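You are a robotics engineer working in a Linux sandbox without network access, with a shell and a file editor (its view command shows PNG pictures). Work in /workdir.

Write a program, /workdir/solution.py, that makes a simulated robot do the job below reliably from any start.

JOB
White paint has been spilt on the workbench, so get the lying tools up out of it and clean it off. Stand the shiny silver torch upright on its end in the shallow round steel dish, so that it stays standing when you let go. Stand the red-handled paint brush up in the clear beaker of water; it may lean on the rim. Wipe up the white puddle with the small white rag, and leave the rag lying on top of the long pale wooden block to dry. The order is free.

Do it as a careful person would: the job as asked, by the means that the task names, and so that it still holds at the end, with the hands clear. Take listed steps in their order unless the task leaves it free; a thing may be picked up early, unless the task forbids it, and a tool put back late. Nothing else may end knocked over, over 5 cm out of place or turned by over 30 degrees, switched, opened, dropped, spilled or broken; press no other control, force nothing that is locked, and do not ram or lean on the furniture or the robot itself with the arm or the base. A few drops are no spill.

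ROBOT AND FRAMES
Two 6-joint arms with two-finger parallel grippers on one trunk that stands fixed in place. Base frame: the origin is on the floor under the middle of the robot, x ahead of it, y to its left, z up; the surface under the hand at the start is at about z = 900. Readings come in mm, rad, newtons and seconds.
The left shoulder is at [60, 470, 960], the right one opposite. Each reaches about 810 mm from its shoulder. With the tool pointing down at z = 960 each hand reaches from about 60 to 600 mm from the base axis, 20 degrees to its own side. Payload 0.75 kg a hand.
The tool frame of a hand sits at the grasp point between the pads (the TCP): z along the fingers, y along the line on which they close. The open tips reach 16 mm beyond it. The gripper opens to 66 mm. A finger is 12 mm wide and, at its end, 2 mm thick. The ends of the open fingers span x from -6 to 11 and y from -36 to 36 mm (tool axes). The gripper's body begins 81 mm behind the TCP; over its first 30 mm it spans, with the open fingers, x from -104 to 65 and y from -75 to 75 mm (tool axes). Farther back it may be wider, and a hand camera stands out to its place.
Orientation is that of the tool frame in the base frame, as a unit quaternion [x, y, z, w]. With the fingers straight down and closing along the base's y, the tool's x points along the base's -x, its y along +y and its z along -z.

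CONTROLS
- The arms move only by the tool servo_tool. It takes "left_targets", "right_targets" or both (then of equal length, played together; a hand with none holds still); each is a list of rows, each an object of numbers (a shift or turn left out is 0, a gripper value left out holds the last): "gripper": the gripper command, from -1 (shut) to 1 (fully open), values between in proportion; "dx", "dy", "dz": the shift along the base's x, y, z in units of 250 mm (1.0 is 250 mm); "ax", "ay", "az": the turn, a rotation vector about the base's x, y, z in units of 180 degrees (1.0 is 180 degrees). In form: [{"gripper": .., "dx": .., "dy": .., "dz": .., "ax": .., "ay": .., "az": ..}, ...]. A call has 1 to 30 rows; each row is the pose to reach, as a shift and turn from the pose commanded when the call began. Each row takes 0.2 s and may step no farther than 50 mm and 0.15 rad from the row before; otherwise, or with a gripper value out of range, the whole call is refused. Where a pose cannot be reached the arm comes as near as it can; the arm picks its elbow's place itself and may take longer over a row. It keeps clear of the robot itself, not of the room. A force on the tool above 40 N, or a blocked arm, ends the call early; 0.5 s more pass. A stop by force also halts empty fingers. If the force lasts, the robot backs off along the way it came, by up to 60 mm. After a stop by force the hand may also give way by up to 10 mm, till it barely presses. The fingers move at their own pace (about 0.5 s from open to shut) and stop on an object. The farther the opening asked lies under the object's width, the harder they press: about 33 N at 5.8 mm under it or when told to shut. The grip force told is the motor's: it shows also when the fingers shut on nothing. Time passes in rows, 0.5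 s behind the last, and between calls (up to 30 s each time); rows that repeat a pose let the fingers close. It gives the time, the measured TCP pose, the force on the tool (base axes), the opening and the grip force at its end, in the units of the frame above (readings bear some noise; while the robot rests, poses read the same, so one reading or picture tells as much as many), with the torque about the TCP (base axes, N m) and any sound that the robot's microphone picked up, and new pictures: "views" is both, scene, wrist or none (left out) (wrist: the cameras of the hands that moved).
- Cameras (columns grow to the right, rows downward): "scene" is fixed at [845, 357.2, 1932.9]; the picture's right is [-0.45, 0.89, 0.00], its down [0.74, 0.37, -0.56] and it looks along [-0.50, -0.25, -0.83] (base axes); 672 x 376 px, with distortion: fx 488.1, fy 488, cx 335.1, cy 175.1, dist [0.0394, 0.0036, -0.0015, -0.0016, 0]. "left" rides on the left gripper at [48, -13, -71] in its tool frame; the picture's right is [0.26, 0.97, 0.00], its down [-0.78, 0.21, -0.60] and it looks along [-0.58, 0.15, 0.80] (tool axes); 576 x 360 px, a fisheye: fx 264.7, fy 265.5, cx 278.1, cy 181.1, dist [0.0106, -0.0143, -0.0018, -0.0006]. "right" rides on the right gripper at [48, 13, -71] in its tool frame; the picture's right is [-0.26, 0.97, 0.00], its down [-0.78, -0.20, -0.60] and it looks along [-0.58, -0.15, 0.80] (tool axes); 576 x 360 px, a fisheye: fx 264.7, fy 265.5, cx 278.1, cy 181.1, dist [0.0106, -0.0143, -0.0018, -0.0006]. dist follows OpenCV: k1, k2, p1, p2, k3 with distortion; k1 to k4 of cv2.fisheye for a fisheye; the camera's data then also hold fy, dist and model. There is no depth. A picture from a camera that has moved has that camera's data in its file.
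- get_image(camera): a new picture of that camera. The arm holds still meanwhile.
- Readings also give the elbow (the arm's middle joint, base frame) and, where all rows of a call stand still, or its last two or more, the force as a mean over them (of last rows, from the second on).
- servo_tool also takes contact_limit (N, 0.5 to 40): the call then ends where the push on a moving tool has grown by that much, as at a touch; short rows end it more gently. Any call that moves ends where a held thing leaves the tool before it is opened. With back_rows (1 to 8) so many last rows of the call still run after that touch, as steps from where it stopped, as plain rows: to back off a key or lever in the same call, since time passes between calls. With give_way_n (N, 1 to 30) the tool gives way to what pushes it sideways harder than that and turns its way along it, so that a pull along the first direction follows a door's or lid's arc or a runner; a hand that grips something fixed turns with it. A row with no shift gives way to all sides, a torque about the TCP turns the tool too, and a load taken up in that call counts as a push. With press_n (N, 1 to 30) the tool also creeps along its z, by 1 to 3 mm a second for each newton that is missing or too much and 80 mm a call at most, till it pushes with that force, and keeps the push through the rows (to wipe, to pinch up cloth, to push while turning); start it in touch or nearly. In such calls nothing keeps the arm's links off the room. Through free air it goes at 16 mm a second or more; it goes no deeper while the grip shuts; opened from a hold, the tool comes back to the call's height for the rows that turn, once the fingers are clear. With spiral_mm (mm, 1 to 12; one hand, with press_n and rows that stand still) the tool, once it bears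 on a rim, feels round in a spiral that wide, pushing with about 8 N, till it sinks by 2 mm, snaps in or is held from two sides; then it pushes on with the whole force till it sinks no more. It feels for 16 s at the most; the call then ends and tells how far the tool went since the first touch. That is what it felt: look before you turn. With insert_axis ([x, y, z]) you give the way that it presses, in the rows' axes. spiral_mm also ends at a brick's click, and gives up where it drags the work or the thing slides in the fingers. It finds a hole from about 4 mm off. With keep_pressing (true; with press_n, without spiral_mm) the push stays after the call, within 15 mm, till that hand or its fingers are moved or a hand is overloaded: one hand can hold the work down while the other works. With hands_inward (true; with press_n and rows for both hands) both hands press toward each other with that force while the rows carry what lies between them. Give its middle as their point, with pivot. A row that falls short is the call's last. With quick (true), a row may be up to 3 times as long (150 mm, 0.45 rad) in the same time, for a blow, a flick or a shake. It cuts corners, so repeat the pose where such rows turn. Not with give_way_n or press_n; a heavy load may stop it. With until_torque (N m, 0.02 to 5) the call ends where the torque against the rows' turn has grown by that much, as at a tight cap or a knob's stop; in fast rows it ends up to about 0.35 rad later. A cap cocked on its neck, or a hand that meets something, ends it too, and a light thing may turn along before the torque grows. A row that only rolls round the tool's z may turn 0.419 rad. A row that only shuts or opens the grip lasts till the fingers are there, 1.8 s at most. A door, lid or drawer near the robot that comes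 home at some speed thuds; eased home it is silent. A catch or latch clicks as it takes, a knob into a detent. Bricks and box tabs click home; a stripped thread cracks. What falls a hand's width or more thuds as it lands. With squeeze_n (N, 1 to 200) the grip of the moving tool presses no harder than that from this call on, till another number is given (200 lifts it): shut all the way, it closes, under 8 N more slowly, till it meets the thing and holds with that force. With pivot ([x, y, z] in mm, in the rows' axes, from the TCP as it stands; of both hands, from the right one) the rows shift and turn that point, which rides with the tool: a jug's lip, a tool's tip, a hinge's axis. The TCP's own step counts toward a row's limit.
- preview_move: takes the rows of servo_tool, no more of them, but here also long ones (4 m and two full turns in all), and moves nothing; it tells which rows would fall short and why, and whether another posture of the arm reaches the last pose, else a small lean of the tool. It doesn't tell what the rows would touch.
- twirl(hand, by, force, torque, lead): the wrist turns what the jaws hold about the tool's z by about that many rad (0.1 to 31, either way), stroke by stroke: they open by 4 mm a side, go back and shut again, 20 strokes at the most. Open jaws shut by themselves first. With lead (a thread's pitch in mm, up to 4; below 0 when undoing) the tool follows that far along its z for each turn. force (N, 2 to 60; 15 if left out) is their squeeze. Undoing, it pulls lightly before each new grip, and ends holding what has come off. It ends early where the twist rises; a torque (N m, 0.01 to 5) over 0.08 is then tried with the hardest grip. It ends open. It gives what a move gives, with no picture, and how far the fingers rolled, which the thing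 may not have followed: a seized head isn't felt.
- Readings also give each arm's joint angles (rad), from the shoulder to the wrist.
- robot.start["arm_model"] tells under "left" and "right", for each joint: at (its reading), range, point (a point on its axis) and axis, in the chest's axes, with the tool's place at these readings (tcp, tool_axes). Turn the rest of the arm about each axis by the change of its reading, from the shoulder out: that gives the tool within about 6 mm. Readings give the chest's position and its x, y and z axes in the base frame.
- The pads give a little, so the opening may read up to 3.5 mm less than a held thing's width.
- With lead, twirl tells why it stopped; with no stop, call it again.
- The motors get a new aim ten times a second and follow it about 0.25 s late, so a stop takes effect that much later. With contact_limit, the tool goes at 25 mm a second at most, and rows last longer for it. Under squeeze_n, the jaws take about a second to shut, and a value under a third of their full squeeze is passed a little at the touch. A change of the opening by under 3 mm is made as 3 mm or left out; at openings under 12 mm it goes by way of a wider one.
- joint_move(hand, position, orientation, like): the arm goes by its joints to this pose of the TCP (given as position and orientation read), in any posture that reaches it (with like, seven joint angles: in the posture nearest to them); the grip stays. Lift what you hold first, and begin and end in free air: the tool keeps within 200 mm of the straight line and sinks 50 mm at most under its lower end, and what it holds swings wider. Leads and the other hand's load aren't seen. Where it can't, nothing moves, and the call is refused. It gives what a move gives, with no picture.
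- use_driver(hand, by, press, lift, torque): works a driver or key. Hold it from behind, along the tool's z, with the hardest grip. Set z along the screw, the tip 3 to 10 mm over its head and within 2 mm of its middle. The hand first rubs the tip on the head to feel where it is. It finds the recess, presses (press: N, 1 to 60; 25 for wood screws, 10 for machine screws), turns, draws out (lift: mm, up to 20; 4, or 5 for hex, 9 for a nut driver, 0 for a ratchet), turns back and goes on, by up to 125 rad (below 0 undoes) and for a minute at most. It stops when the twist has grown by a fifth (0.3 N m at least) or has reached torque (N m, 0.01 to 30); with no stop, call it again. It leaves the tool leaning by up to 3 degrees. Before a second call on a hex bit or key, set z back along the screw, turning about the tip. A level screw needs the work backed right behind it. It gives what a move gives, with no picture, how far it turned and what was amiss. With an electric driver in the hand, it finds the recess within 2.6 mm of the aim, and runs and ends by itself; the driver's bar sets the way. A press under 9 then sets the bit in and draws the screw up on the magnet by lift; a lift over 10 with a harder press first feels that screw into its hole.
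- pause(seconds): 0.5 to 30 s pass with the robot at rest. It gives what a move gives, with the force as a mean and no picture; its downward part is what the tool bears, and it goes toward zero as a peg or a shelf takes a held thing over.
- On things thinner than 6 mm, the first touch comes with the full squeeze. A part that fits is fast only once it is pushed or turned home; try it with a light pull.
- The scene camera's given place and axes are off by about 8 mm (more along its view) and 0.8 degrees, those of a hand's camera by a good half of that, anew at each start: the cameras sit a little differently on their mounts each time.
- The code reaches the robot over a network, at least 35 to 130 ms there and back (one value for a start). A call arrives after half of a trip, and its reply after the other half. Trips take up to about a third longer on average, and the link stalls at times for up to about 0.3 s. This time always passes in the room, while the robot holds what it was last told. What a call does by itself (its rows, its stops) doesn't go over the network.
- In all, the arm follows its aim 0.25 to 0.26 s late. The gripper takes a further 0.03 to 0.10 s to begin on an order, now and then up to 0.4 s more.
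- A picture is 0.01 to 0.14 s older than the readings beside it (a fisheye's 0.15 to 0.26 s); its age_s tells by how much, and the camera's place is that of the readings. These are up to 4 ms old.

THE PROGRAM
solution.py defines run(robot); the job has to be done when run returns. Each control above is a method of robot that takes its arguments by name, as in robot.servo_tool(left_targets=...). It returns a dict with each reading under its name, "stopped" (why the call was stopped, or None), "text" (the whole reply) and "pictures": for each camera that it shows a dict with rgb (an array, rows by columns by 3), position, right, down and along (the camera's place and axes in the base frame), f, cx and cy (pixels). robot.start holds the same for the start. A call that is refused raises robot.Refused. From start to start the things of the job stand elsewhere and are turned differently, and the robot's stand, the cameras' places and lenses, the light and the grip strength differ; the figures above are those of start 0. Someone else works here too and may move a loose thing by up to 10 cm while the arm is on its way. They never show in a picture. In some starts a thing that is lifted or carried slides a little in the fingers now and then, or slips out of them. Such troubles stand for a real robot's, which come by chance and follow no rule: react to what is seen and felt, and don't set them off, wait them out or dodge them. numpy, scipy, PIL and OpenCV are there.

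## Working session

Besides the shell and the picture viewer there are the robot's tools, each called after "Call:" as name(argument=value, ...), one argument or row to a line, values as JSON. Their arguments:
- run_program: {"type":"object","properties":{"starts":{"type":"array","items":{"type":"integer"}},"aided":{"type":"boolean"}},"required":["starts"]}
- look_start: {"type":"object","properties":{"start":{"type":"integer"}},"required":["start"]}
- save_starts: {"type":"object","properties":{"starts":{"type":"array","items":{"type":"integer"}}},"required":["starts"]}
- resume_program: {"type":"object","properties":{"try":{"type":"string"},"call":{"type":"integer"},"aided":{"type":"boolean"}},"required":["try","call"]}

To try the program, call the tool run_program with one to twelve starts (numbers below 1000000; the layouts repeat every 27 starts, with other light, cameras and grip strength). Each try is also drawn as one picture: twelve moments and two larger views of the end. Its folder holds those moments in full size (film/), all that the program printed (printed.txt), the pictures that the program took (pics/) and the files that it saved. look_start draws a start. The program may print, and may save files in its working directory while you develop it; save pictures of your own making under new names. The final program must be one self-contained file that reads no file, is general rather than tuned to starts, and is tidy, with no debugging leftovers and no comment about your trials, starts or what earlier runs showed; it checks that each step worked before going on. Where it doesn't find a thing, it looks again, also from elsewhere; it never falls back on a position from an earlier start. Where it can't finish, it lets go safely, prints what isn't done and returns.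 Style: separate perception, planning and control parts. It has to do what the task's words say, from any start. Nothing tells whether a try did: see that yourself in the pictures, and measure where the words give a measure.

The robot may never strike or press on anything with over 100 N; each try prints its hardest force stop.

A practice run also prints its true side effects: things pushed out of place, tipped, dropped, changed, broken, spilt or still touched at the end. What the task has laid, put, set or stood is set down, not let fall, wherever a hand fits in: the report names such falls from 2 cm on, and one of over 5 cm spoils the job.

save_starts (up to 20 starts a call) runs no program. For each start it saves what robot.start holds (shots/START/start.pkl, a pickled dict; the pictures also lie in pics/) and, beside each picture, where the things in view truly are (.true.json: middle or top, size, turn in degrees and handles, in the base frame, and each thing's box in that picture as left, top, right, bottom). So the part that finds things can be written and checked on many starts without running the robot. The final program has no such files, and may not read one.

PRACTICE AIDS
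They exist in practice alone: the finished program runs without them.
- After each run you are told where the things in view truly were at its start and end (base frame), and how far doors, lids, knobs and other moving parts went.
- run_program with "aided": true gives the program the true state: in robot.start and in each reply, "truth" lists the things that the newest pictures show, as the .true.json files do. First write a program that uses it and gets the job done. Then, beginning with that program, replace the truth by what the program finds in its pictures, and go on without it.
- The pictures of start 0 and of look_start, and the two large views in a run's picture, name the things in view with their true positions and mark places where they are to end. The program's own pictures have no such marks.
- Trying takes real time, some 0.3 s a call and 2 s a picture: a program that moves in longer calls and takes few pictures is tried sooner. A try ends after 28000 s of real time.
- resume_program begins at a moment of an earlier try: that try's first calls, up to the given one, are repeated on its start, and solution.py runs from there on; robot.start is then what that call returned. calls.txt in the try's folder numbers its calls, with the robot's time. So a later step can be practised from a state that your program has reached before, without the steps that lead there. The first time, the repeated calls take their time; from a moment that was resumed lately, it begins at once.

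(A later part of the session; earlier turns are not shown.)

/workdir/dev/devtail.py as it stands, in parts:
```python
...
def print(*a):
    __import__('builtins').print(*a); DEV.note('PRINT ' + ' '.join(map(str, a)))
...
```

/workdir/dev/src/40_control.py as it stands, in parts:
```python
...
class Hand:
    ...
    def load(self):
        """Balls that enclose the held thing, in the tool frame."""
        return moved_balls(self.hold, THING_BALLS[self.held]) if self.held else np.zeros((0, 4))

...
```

View /workdir/runs/039_start24/film.png

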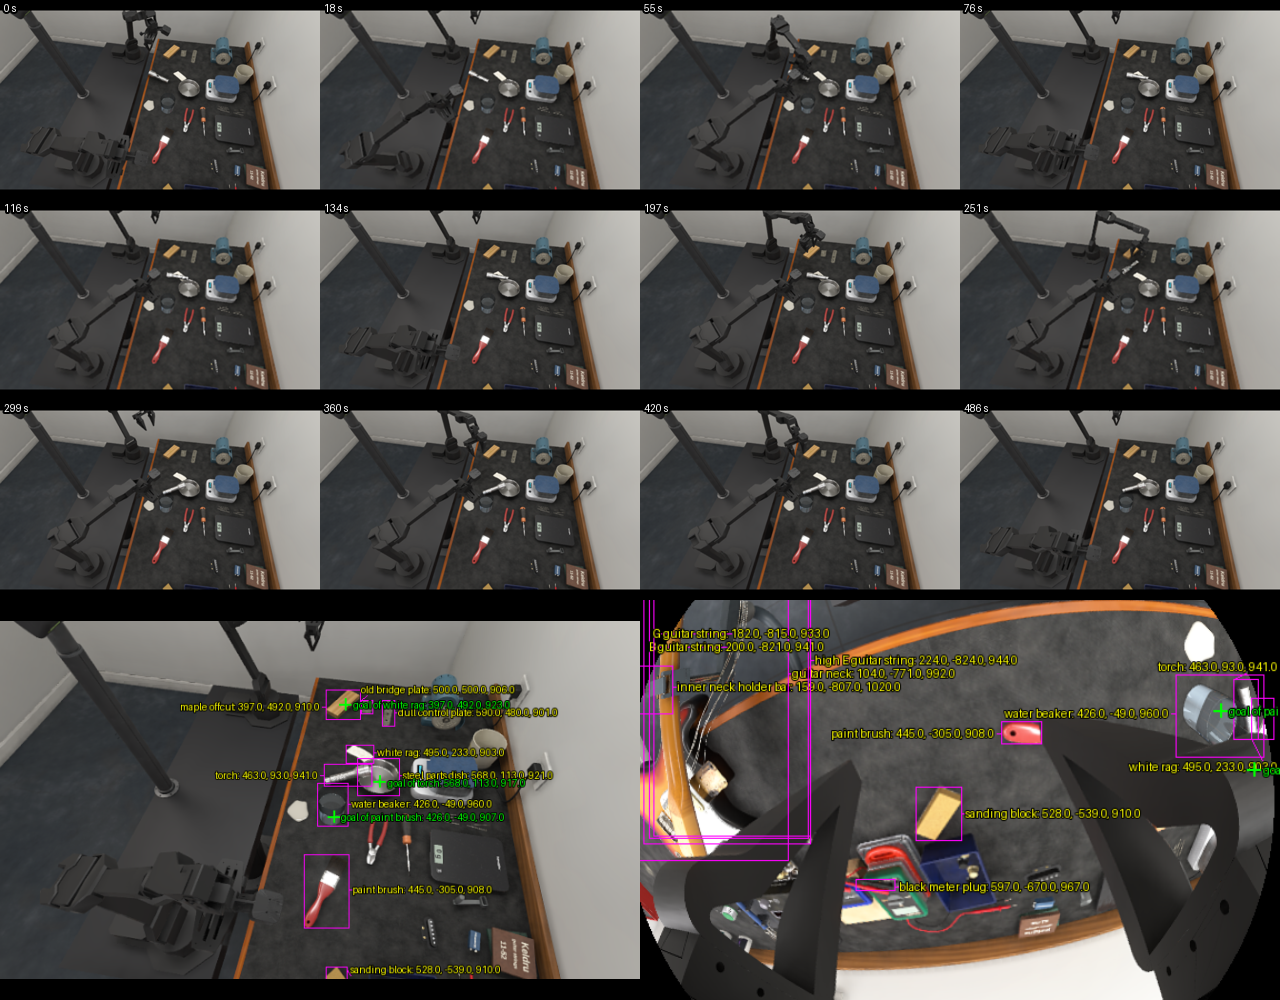

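```bash
cd /workdir; python - <<'EOF'
import pickle
L=pickle.load(open('/workdir/runs/039_start24/log.pkl','rb')); last={}
for i,(n,k,r,ex) in enumerate(L):
    for t in r.get('truth') or []:
        if t['name'] in('water beaker','white rag'):
            c=tuple(t['centre'])
            if last.get(t['name'])!=c: print(i+1,n,t['name'],c); last[t['name']]=c
EOF
```

```text
1 start water beaker (438.0, -54.0, 960.0)
1 start white rag (495.0, 241.0, 903.0)
116 servo_tool white rag (495.0, 233.0, 903.0)
168 servo_tool water beaker (426.0, -49.0, 960.0)
```

```bash
cd /workdir; wc -l dev/src/*.py; cat dev/build.sh
```

```text
  259 dev/src/10_geometry.py
  253 dev/src/20_views.py
  230 dev/src/25_shapes.py
  233 dev/src/27_eyes.py
  309 dev/src/30_planning.py
  194 dev/src/40_control.py
  313 dev/src/50_job.py
 1791 total
#!/bin/bash
# build.sh final | dev [extra.py]
cd /workdir
if [ "$1" = final ]; then cat dev/src/*.py > solution.py; else cat dev/src/*.py dev/devtail.py $2 > solution.py; fi
python -c "import ast;ast.parse(open('solution.py').read())"; python -m pyflakes solution.py 2>/dev/null
```

```bash
cd /workdir; cat dev/src/10_geometry.py dev/src/20_views.py
```

```text
"""Clears a paint spill: torch into the dish, brush into the beaker, puddle wiped, rag on the block.

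The parts, in order: geometry, perception, planning, control, and the job that ties them together.
Lengths are in mm and angles in rad. Poses are in the base frame unless a name says otherwise.
"""
import collections
import copy
import itertools
import math
from dataclasses import dataclass, replace
from functools import partial

import cv2
import numpy as np
from scipy.spatial.transform import Rotation

# ======================================================================================
# Geometry
# ======================================================================================

BENCH = 900.0
UP = np.array([0.0, 0.0, 1.0])
SIDES = ("left", "right")


def rot_x(angle):
    c, s = math.cos(angle), math.sin(angle)
    return np.array([[1, 0, 0], [0, c, -s], [0, s, c]])


def rot_y(angle):
    c, s = math.cos(angle), math.sin(angle)
    return np.array([[c, 0, s], [0, 1, 0], [-s, 0, c]])


def rot_z(angle):
    c, s = math.cos(angle), math.sin(angle)
    return np.array([[c, -s, 0], [s, c, 0], [0, 0, 1]])


def turn_matrix(vector):
    return cv2.Rodrigues(np.asarray(vector, float))[0]


def turn_vector(matrix):
    return Rotation.from_matrix(matrix).as_rotvec()


def heading(yaw):
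    return np.array([math.cos(yaw), math.sin(yaw), 0.0])


def bearing(vector):
    return math.atan2(vector[1], vector[0])


def length(vectors):
    return np.linalg.norm(vectors, axis=-1)


def pointing(yaw, tilt):
    """Tool axes with the fingers down, swung forward by `tilt` toward `yaw`."""
    return rot_z(yaw) @ rot_y(math.pi - tilt)


class Pose:
    """A place `p` and the axes `R` (as columns) of a frame."""

    def __init__(self, p, R=None):
        self.p = np.array(p, float)
        self.R = np.eye(3) if R is None else np.array(R, float)

    def __matmul__(self, other):
        return Pose(self.p + self.R @ other.p, self.R @ other.R)

    def inverse(self):
        return Pose(-self.p @ self.R, self.R.T)

    def apply(self, points):
        return np.asarray(points, float) @ self.R.T + self.p

    def shifted(self, shift):
        return Pose(self.p + shift, self.R)

    def distance_to(self, other):
        return length(other.p - self.p)

    def angle_to(self, other):
        return math.acos(np.clip((np.trace(self.R.T @ other.R) - 1) / 2, -1, 1))

    def toward(self, other, share):
        return self.offset_by(share * self.offset_to(other))

    def offset_to(self, other):
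        """The shift and the turn (as a rotation vector) that lead to the other pose."""
        return np.concatenate([other.p - self.p, turn_vector(other.R @ self.R.T)])

    def offset_by(self, offset):
        return Pose(self.p + offset[:3], turn_matrix(offset[3:]) @ self.R)

    @property
    def yaw(self):
        return bearing(self.R[:, 0])


# --- The arms. Joints: waist, shoulder, elbow, forearm roll, wrist pitch, wrist roll. ---

SHOULDERS = {"left": np.array([60.0, 470.0, 960.0]), "right": np.array([60.0, -470.0, 960.0])}
JOINT_SIGNS = {"left": np.array([-1, 1, 1, -1, 1, -1]), "right": np.ones(6)}
JOINT_LOW = np.array([-3.054, -1.815, 0.035, -3.054, -1.833, -3.054])
JOINT_HIGH = np.array([3.054, 1.222, 3.107, 3.054, 2.199, 3.054])
UPPER_ARM, FOREARM, HAND_LENGTH, ELBOW_OFFSET = 305.9, 300.0, 199.8, 0.196
FULL_GAP = 66.0


def arm_shape(side, q):
    """The elbow's place, the wrist's place and the tool's pose at the joint angles q."""
    waist = rot_z(q[0])
    elbow = SHOULDERS[side] + waist @ rot_y(q[1] + ELBOW_OFFSET)[:, 2] * UPPER_ARM
    forearm = waist @ rot_y(q[1] + q[2])
    wrist = elbow + forearm[:, 2] * FOREARM
    axes = forearm @ rot_z(q[3]) @ rot_y(q[4]) @ rot_z(q[5])
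    return elbow, wrist, Pose(wrist + axes[:, 2] * HAND_LENGTH, axes)


def joints_for(side, tool):
    """The joint angles for a tool pose (elbow up, wrist unflipped), or None if it lies too far off."""
    reach = tool.p - tool.R[:, 2] * HAND_LENGTH - SHOULDERS[side]
    cos_bend = (reach @ reach - UPPER_ARM ** 2 - FOREARM ** 2) / (2 * UPPER_ARM * FOREARM)
    if abs(cos_bend) >= 1:
        return None
    bend = math.acos(cos_bend)
    lean = (math.atan2(length(reach[:2]), reach[2])
            - math.atan2(FOREARM * math.sin(bend), UPPER_ARM + FOREARM * cos_bend))
    waist = bearing(reach)
    wrist = (rot_z(waist) @ rot_y(lean + bend)).T @ tool.R
    return np.array([waist, lean - ELBOW_OFFSET, bend + ELBOW_OFFSET, bearing(wrist[:, 2]),
                     math.acos(np.clip(wrist[2, 2], -1, 1)), math.atan2(wrist[2, 1], -wrist[2, 0])])


def ball_row(start, end, count):
    """Balls (x, y, z, radius) spread evenly between two balls."""
    return np.linspace(start, end, count)


def moved_balls(pose, balls):
    return np.column_stack([pose.apply(balls[:, :3]), balls[:, 3]])


FINGER_BALLS = np.vstack([ball_row((2, s * 35, 10, 6), (0, s * 50, -62, 22), 5) for s in (-1, 1)])
# Two convex pieces that enclose a finger, as sections (z, span in x, span in y outward from its pad).
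FINGER_SECTIONS = (((19, (-8, 14), (-4, 7)), (-48, (-24, 29), (-1, 27)), (-75, (-30, 29), (2, 30))),
                   ((-36, (-10, 28), (2, 38)), (-75, (-40, 30), (2, 52))))
CAMERA_MOUNT_BALLS = np.array([(-82, -15, -103, 22), (-82, 15, -103, 22), (-86, 0, -125, 28)], float)
PALM_BALLS = np.vstack([
    [(x, y, -101, 20) for x in (-45, 0, 35) for y in (-55, 0, 55)],
    [(48, -13, -78, 20), (48, 13, -78, 20), (0, 0, -140, 48)],
    CAMERA_MOUNT_BALLS])


def arm_balls(side, q, fingers=True):
    """Balls that enclose an arm from the middle of its upper arm on."""
    elbow, wrist, tool = arm_shape(side, q)
    links = [ball_row((*(SHOULDERS[side] + elbow) / 2, 40), (*elbow, 60), 3),
             ball_row((*elbow, 55), (*wrist, 42), 7), moved_balls(tool, PALM_BALLS)]
    return np.vstack(links + [moved_balls(tool, FINGER_BALLS)] * fingers)


class Calibration:
    """How an arm truly lies against its joint readings, learned from where its camera is found to be.

    The unknowns: six joint offsets, the sag of shoulder, elbow and wrist under their load,
    the arm's place on the bench map, and the camera's seat on the hand.
    """

    SPREAD = np.array([0.025, 0.02, 0.025, 0.05, 0.05, 0.04, 0.008, 0.008, 0.008,
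                       4, 4, 3, 3, 3, 3, 0.008, 0.008, 0.008])
    NOISE = np.array([1.5, 1.5, 1.5, 0.006, 0.006, 0.006])

    def __init__(self, side):
        self.side = side
        self.unknowns = np.zeros(len(self.SPREAD))
        self.covariance = np.diag(self.SPREAD ** 2)

    @staticmethod
    def _offsets(q, unknowns):
        upper, fore = math.sin(q[1] + ELBOW_OFFSET), math.sin(q[1] + q[2])
        hand = fore * math.cos(q[4]) + math.cos(q[1] + q[2]) * math.sin(q[4]) * math.cos(q[3])
        loads = np.array([1.7 * upper + fore + 0.2 * hand, fore + 0.2 * hand, hand * math.cos(q[3])])
        offsets = unknowns[:6].copy()
        offsets[[1, 2, 4]] += unknowns[6:9] * loads
        return offsets

    def _tool(self, q, unknowns):
        return arm_shape(self.side, q + self._offsets(q, unknowns))[2].shifted(unknowns[9:12])

    def _carrier(self, q, unknowns):
        return self._tool(q, unknowns) @ Pose(unknowns[12:15], turn_matrix(unknowns[15:]))

    def tool(self, q):
        """The true pose of the tool."""
        return self._tool(q, self.unknowns)

    def carrier(self, q):
        """The pose that the tool would have if its camera sat just where it is said to."""
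        return self._carrier(q, self.unknowns)

    def balls(self, q, fingers=True):
        return arm_balls(self.side, q + self._offsets(q, self.unknowns), fingers) + (*self.unknowns[9:12], 0)

    def joints(self, tool):
        """The joint readings at which the tool truly has this pose, or None if it is out of reach."""
        q = joints_for(self.side, tool.shifted(-self.unknowns[9:12]))
        if q is None:
            return None
        q = q - self._offsets(q, self.unknowns)
        return q if (q > JOINT_LOW).all() and (q < JOINT_HIGH).all() else None

    def learn(self, q, carrier):
        expected = self.carrier(q)
        slope = np.column_stack([expected.offset_to(self._carrier(q, self.unknowns + step)) * 1e5
                                 for step in 1e-5 * np.eye(len(self.SPREAD))])
        spread = self.covariance @ slope.T
        gain = spread @ np.linalg.inv(slope @ spread + np.diag(self.NOISE ** 2))
        self.unknowns = self.unknowns + gain @ expected.offset_to(carrier)
        self.covariance = self.covariance - gain @ spread.T


# --- The things. A long thing's x runs from its middle to the end it is to stand on. ---

TORCH_LENGTH, TORCH_HEAD = 167.0, 21.0
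BRUSH_LENGTH, BRUSH_WIDTH, BRUSH_THICKNESS = 220.0, 51.0, 17.0
DISH_RADIUS, DISH_HEIGHT, DISH_FLOOR = 75.0, 41.5, 12.5
BEAKER_RADIUS, BEAKER_HEIGHT, BEAKER_FLOOR, BEAKER_WATER = 47.0, 120.0, 4.0, 68.0
BLOCK_LENGTH, BLOCK_WIDTH, BLOCK_HEIGHT = 160.0, 60.0, 20.0
RAG_LENGTH, RAG_WIDTH = 96.0, 45.0

THING_BALLS = {
    "torch": ball_row((-66, 0, 0, 19), (64, 0, 0, 25), 6),
    "brush": np.vstack([ball_row((-98, 0, 0, 12), (10, 0, 0, 14), 6),
                        *(ball_row((30, y, 0, 13), (99, y, 0, 13), 4) for y in (-14, 14))]),
    "block": np.vstack([ball_row((-62, y, 0, 20), (62, y, 0, 20), 6) for y in (-13, 13)]),
    "rag": ball_row((-30, 0, 0, 20), (30, 0, 0, 20), 3),
}
FOOT_DOWN = rot_y(math.pi / 2)


def posture(height, axes=None):
    """How a thing rests: the height of its middle (of a vessel: of its foot) and its axes at yaw 0."""
    return Pose((BENCH + height) * UP, axes)


RESTING = {"torch": posture(19, rot_y(-0.05)), "brush": posture(8.5), "block": posture(BLOCK_HEIGHT / 2),
           "rag": posture(3), **dict.fromkeys(("dish", "beaker", "puddle"), posture(0, FOOT_DOWN))}
RAG_ON_BLOCK = posture(BLOCK_HEIGHT + 3)
# The torch propped on the rim of the dish: from inside or from outside, with either end up.
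TORCH_PROPPED = [posture(height, rot_y(dip)) for height, dip in ((47, 0.18), (48, -0.27), (38, 0.22), (41, -0.33))]
GOALS = {"torch": "dish", "brush": "beaker", "rag": "block"}
VESSELS = {"dish": (DISH_RADIUS, DISH_HEIGHT), "beaker": (BEAKER_RADIUS, BEAKER_HEIGHT)}


# ======================================================================================
# Perception: pictures, and where their cameras truly were
# ======================================================================================

class Grid:
    """A raster over the bench, with rows along x and columns along y."""

    def __init__(self, low, high, step):
        self.low, self.step = np.array(low[:2], float), step
        axes = [np.arange(a, b, step) for a, b in zip(low[:2], high[:2])]
        self.xy = np.stack(np.meshgrid(*axes, indexing="ij"), axis=-1)

    @classmethod
    def around(cls, point, reach, step):
        return cls(point[:2] - reach, point[:2] + reach + step / 2, step)

    def at_height(self, z):
        return np.dstack([self.xy, np.full(self.xy.shape[:2], z)])

    def place(self, index):
        return self.low + np.asarray(index) * self.step


def blurred(image, sigma):
    return cv2.GaussianBlur(image, (0, 0), sigma)


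def grown(mask, pixels):
    """The mask grown by so many pixels; shrunk if the number is negative."""
    disc = cv2.getStructuringElement(cv2.MORPH_ELLIPSE, (2 * abs(pixels) + 1,) * 2)
    return (cv2.dilate if pixels > 0 else cv2.erode)(mask.astype(np.uint8), disc) > 0


class View:
    """A picture with its camera. `free` marks the pixels that the robot does not cover."""

    def __init__(self, picture):
        self.rgb = self.colour = np.asarray(picture["rgb"], np.float32)
        u, _, v = np.linalg.svd(np.array([picture["right"], picture["down"], picture["along"]], float).T)
        self.pose = Pose(picture["position"], u @ v)
        self.focal = np.array([picture["f"], picture.get("fy", picture["f"])])
        self.centre = np.array([picture["cx"], picture["cy"]])
        self.dist = np.array(picture["dist"], float)
        self.fisheye = picture.get("model") == "fisheye"
        rows, columns = np.indices(self.rgb.shape[:2])
        self.lit = np.hypot(columns - self.centre[0], rows - self.centre[1]) < 1.07 * self.focal[0]
        self.free = self.lit.copy()
        self.carrier, self.mount = self.pose, Pose((0, 0, 0))
        self.side = self.q = self.clues = None

    def mount_on(self, side, q, read):
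        """Notes that the camera rides on a hand with these joint angles and this read pose."""
        self.side, self.q, self.carrier, self.mount = side, q, read, read.inverse() @ self.pose

    def carry_to(self, carrier):
        self.carrier, self.pose = carrier, carrier @ self.mount

    def directions(self, points):
        """The points in the camera's own axes."""
        return (np.asarray(points, float) - self.pose.p) @ self.pose.R

    def project(self, points):
        x, y, z = np.moveaxis(self.directions(points), -1, 0)
        k = self.dist
        if self.fisheye:
            radius = np.hypot(x, y) + 1e-9
            angle = np.minimum(np.arctan2(radius, z), 1.5)
            a2 = angle * angle
            scale = angle * (1 + a2 * (k[0] + a2 * (k[1] + a2 * (k[2] + a2 * k[3])))) / radius
            u, v = x * scale, y * scale
        else:
            x, y = np.clip(x / np.maximum(z, 1), -2, 2), np.clip(y / np.maximum(z, 1), -2, 2)
            r2 = x * x + y * y
            scale = 1 + r2 * (k[0] + r2 * (k[1] + r2 * k[4]))
            u = x * scale + 2 * k[2] * x * y + k[3] * (r2 + 2 * x * x)
            v = y * scale + 2 * k[3] * x * y + k[2] * (r2 + 2 * y * y)
        return np.stack([u, v], axis=-1) * self.focal + self.centre

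    def sample(self, images, points):
        """The values of each image at a 2-D array of points; zero outside the picture."""
        pixels = self.project(points).astype(np.float32)
        return [cv2.remap(np.asarray(image, np.float32), pixels, None, cv2.INTER_LINEAR) for image in images]

    def pixel_size(self, points):
        """How much of a level surface one pixel spans at these points."""
        offset = np.asarray(points) - self.pose.p
        distance = length(offset)
        return distance / self.focal[0] * np.sqrt(distance / np.maximum(np.abs(offset[..., 2]), 1))

    def hide(self, corners):
        """Marks what the convex body with these corners covers."""
        corners = corners[self.directions(corners)[:, 2] > 5]
        if len(corners) > 2:
            covered = np.zeros(self.free.shape, np.uint8)
            cv2.fillConvexPoly(covered, cv2.convexHull(self.project(corners).round().astype(np.int32)), 1)
            self.free &= covered == 0

    def hide_balls(self, balls):
        shell = np.array([v for v in itertools.product((-1, 0, 1), repeat=3) if any(v)], float)
        for ball in balls:
            self.hide(ball[:3] + ball[3] * shell / length(shell)[:, None])

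    def hide_fingers(self, read, gap):
        for side, sections in itertools.product((-1, 1), FINGER_SECTIONS):
            self.hide(read.apply([(x, side * (gap / 2 + y), z) for z, xs, ys in sections for x in xs for y in ys]))

    def unmasked(self):
        """The same view with nothing hidden, for what lies between the fingers."""
        view = copy.copy(self)
        view.free, view.clues = self.lit, None
        return view

    def balance(self):
        """Scales the colours so that the bare bench is (1, 1, 1)."""
        colour, free = self.sample([blurred(self.rgb, 1.0), self.free], Grid((360, -560), (680, 560), 4).at_height(BENCH))
        colour = colour[free > 0.99] if (free > 0.99).sum() > 100 else self.rgb[self.free]
        gray = colour.mean(axis=1)
        self.colour = self.rgb / np.median(colour[gray <= 1.8 * np.percentile(gray, 25)], axis=0).clip(5)


def robust_fit(residuals, start, spread, scales):
    """Fits parameters to 2-D residuals that hold outliers; a prior of width `spread` draws them to zero."""
    x = np.array(start, float)
    for scale in np.repeat(scales, 3):
        r = residuals(x)
        slope = np.stack([(residuals(x + step) - r) * 1e3 for step in np.diag(spread * 1e-3)], axis=-1)
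        weight = 1 / (1 + (r * r).sum(axis=1) / scale ** 2)
        normal = np.einsum("n,nai,naj->ij", weight, slope, slope) + np.eye(len(x))
        x -= spread * np.linalg.solve(normal, np.einsum("n,nai,na->i", weight, slope, r) + x / spread)
    return x


def bench_hits(camera, directions):
    """Where rays, given in the camera's own axes, meet the bench top."""
    rays = directions @ camera.R.T
    return (camera.p + rays * (BENCH - camera.p[2]) / rays[:, 2:])[:, :2]


def on_bench(xy, height=0.0):
    xy = np.asarray(xy)[..., :2]
    return np.concatenate([xy, np.full((*xy.shape[:-1], 1), BENCH + height)], axis=-1)


class BenchMap:
    """The mottling of the bench top from above. Matching it tells where a camera truly is.

    It is built from several views at once, which are corrected against each other on the way.
    It is `sound` if each of them could be tied to the first.
    """

    GRID = Grid((240, -640), (880, 620), 2.0)
    PATCH = 11
    # Each pass: how far a patch is sought, and the misfits beyond which a match counts less and less.
    PASSES = ((90, (40, 15, 6)), (40, (15, 6, 2)), (12, (3, 1)), (6, (1, 0.7)))

    def __init__(self, views):
        given = [view.carrier for view in views]
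        spread = np.concatenate([np.repeat((6.0, 0.06) if view.fisheye else (8.0, 0.014), 3) for view in views])
        heights = np.array([view.pose.p[2] - BENCH for view in views])
        offsets = np.zeros(len(spread))
        for search, scales in self.PASSES:
            textures = [self._texture(view) for view in views]
            ties = []
            for i, j in itertools.combinations(range(len(views)), 2):
                here, there = self._match(textures[i], textures[j], search)
                ties.append((i, j, views[i].directions(on_bench(here)), views[j].directions(on_bench(there))))

            def residuals(x):
                cameras = [carrier.offset_by(offset) @ view.mount
                           for view, carrier, offset in zip(views, given, x.reshape(-1, 6))]
                # Without this factor, lowering all cameras would pass for a better fit.
                scale = np.sqrt(heights / np.abs([camera.p[2] - BENCH for camera in cameras]))
                return np.vstack([(bench_hits(cameras[i], a) - bench_hits(cameras[j], b)) * scale[i] * scale[j]
                                  for i, j, a, b in ties])

            offsets = robust_fit(residuals, offsets, spread, scales)
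            for view, carrier, offset in zip(views, given, offsets.reshape(-1, 6)):
                view.carry_to(carrier.offset_by(offset))
        self.sound = all(len(here) > 20 for i, _, here, _ in ties if i == 0)
        self.total = self.weight = np.zeros(self.GRID.xy.shape[:2], np.float32)
        for view in views:
            self.add(view)

    def add(self, view):
        texture, seen = self._texture(view)
        weight = (seen / np.maximum(view.pixel_size(self.GRID.at_height(BENCH)), 1.0) ** 2).astype(np.float32)
        self.total, self.weight = self.total + weight * texture, self.weight + weight

    def bare(self, points):
        """Tells for each point whether the bench was seen bare there."""
        cells = np.round((points[:, :2] - self.GRID.low) / self.GRID.step).astype(int)
        return ((cells >= 0) & (cells < self.weight.shape)).all(axis=1) & (
            self.weight[tuple(np.clip(cells, 0, np.array(self.weight.shape) - 1).T)] > 0)

    def register(self, view):
        """Corrects the view's camera. Returns False, and leaves it as it was, if too little matches."""
        known = (self.total / np.maximum(self.weight, 1e-6), self.weight > 0)
        expected, offset = view.carrier, np.zeros(6)
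        for search, scales in ((20, (6, 3, 1.5)), self.PASSES[-1]):
            seen, mapped = self._match(self._texture(view), known, search)
            directions = view.directions(on_bench(seen))

            def residuals(x):
                return bench_hits(expected.offset_by(x) @ view.mount, directions) - mapped

            offset = robust_fit(residuals, offset, np.repeat((4.0, 0.025), 3), scales)
            view.carry_to(expected.offset_by(offset))
        view.inliers = int((length(residuals(offset)) < 1.5).sum())
        view.offset = offset
        if view.inliers < 45:
            view.carry_to(expected)
        return view.inliers >= 45

    def _texture(self, view):
        """The fine light and dark of the bare bench, and where the view shows it."""
        points = self.GRID.at_height(BENCH)
        colour = blurred(view.colour, 0.7)
        gray = colour.mean(axis=2)
        bare = view.free & (gray > 0.35) & (gray < 1.8) & (np.ptp(colour, axis=2) < 0.3 * gray + 0.05)
        shade, seen = view.sample([np.log(gray + 0.08), grown(bare, -2)], points)
        seen = (seen > 0.99) & (length(points - view.pose.p) < 2.4 * (view.pose.p[2] - BENCH))
        mask = seen.astype(np.float32)
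        fine, coarse = (blurred(shade * mask, mm / self.GRID.step) / (blurred(mask, mm / self.GRID.step) + 1e-3)
                        for mm in (1.5, 7))
        return np.clip(fine - coarse, -0.08, 0.08) * mask, seen

    def _match(self, first, second, search):
        """Places in the first texture and the places in the second that look the same."""
        (a, a_seen), (b, b_seen) = first, second
        half, reach = self.PATCH, self.PATCH + int(search / self.GRID.step)
        a_share, b_share = (cv2.blur(m.astype(np.float32), (2 * half + 1,) * 2) for m in (a_seen, b_seen))
        usable = np.argwhere((a_share > 0.75) & (b_share > 0.5))
        inside = ((usable >= half) & (usable < np.array(a.shape) - half)).all(axis=1)
        stride = int(np.clip(math.sqrt(len(usable) / 150), 4, 14))
        pairs = []
        for i, j in usable[inside & (usable % stride == 0).all(axis=1)]:
            top, left = max(i - reach, 0), max(j - reach, 0)
            score = cv2.matchTemplate(b[top:i + reach + 1, left:j + reach + 1],
                                      a[i - half:i + half + 1, j - half:j + half + 1], cv2.TM_CCOEFF_NORMED)
            _, best, _, (x, y) = cv2.minMaxLoc(score)
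            if best > 0.5 and 0 < x < score.shape[1] - 1 and 0 < y < score.shape[0] - 1:
                pairs.append((i, j, top + half + y + peak_offset(*score[y - 1:y + 2, x]),
                              left + half + x + peak_offset(*score[y, x - 1:x + 2])))
        pairs = np.reshape(pairs, (-1, 4))
        agree = cv2.findHomography(pairs[:, :2], pairs[:, 2:], cv2.RANSAC, 2.0)[1] if len(pairs) > 8 else None
        pairs = pairs[:0] if agree is None else pairs[agree[:, 0] > 0]
        return self.GRID.place(pairs[:, :2]), self.GRID.place(pairs[:, 2:])


def peak_offset(before, peak, after):
    return 0.5 * (before - after) / min(before - 2 * peak + after, -1e-6)
```

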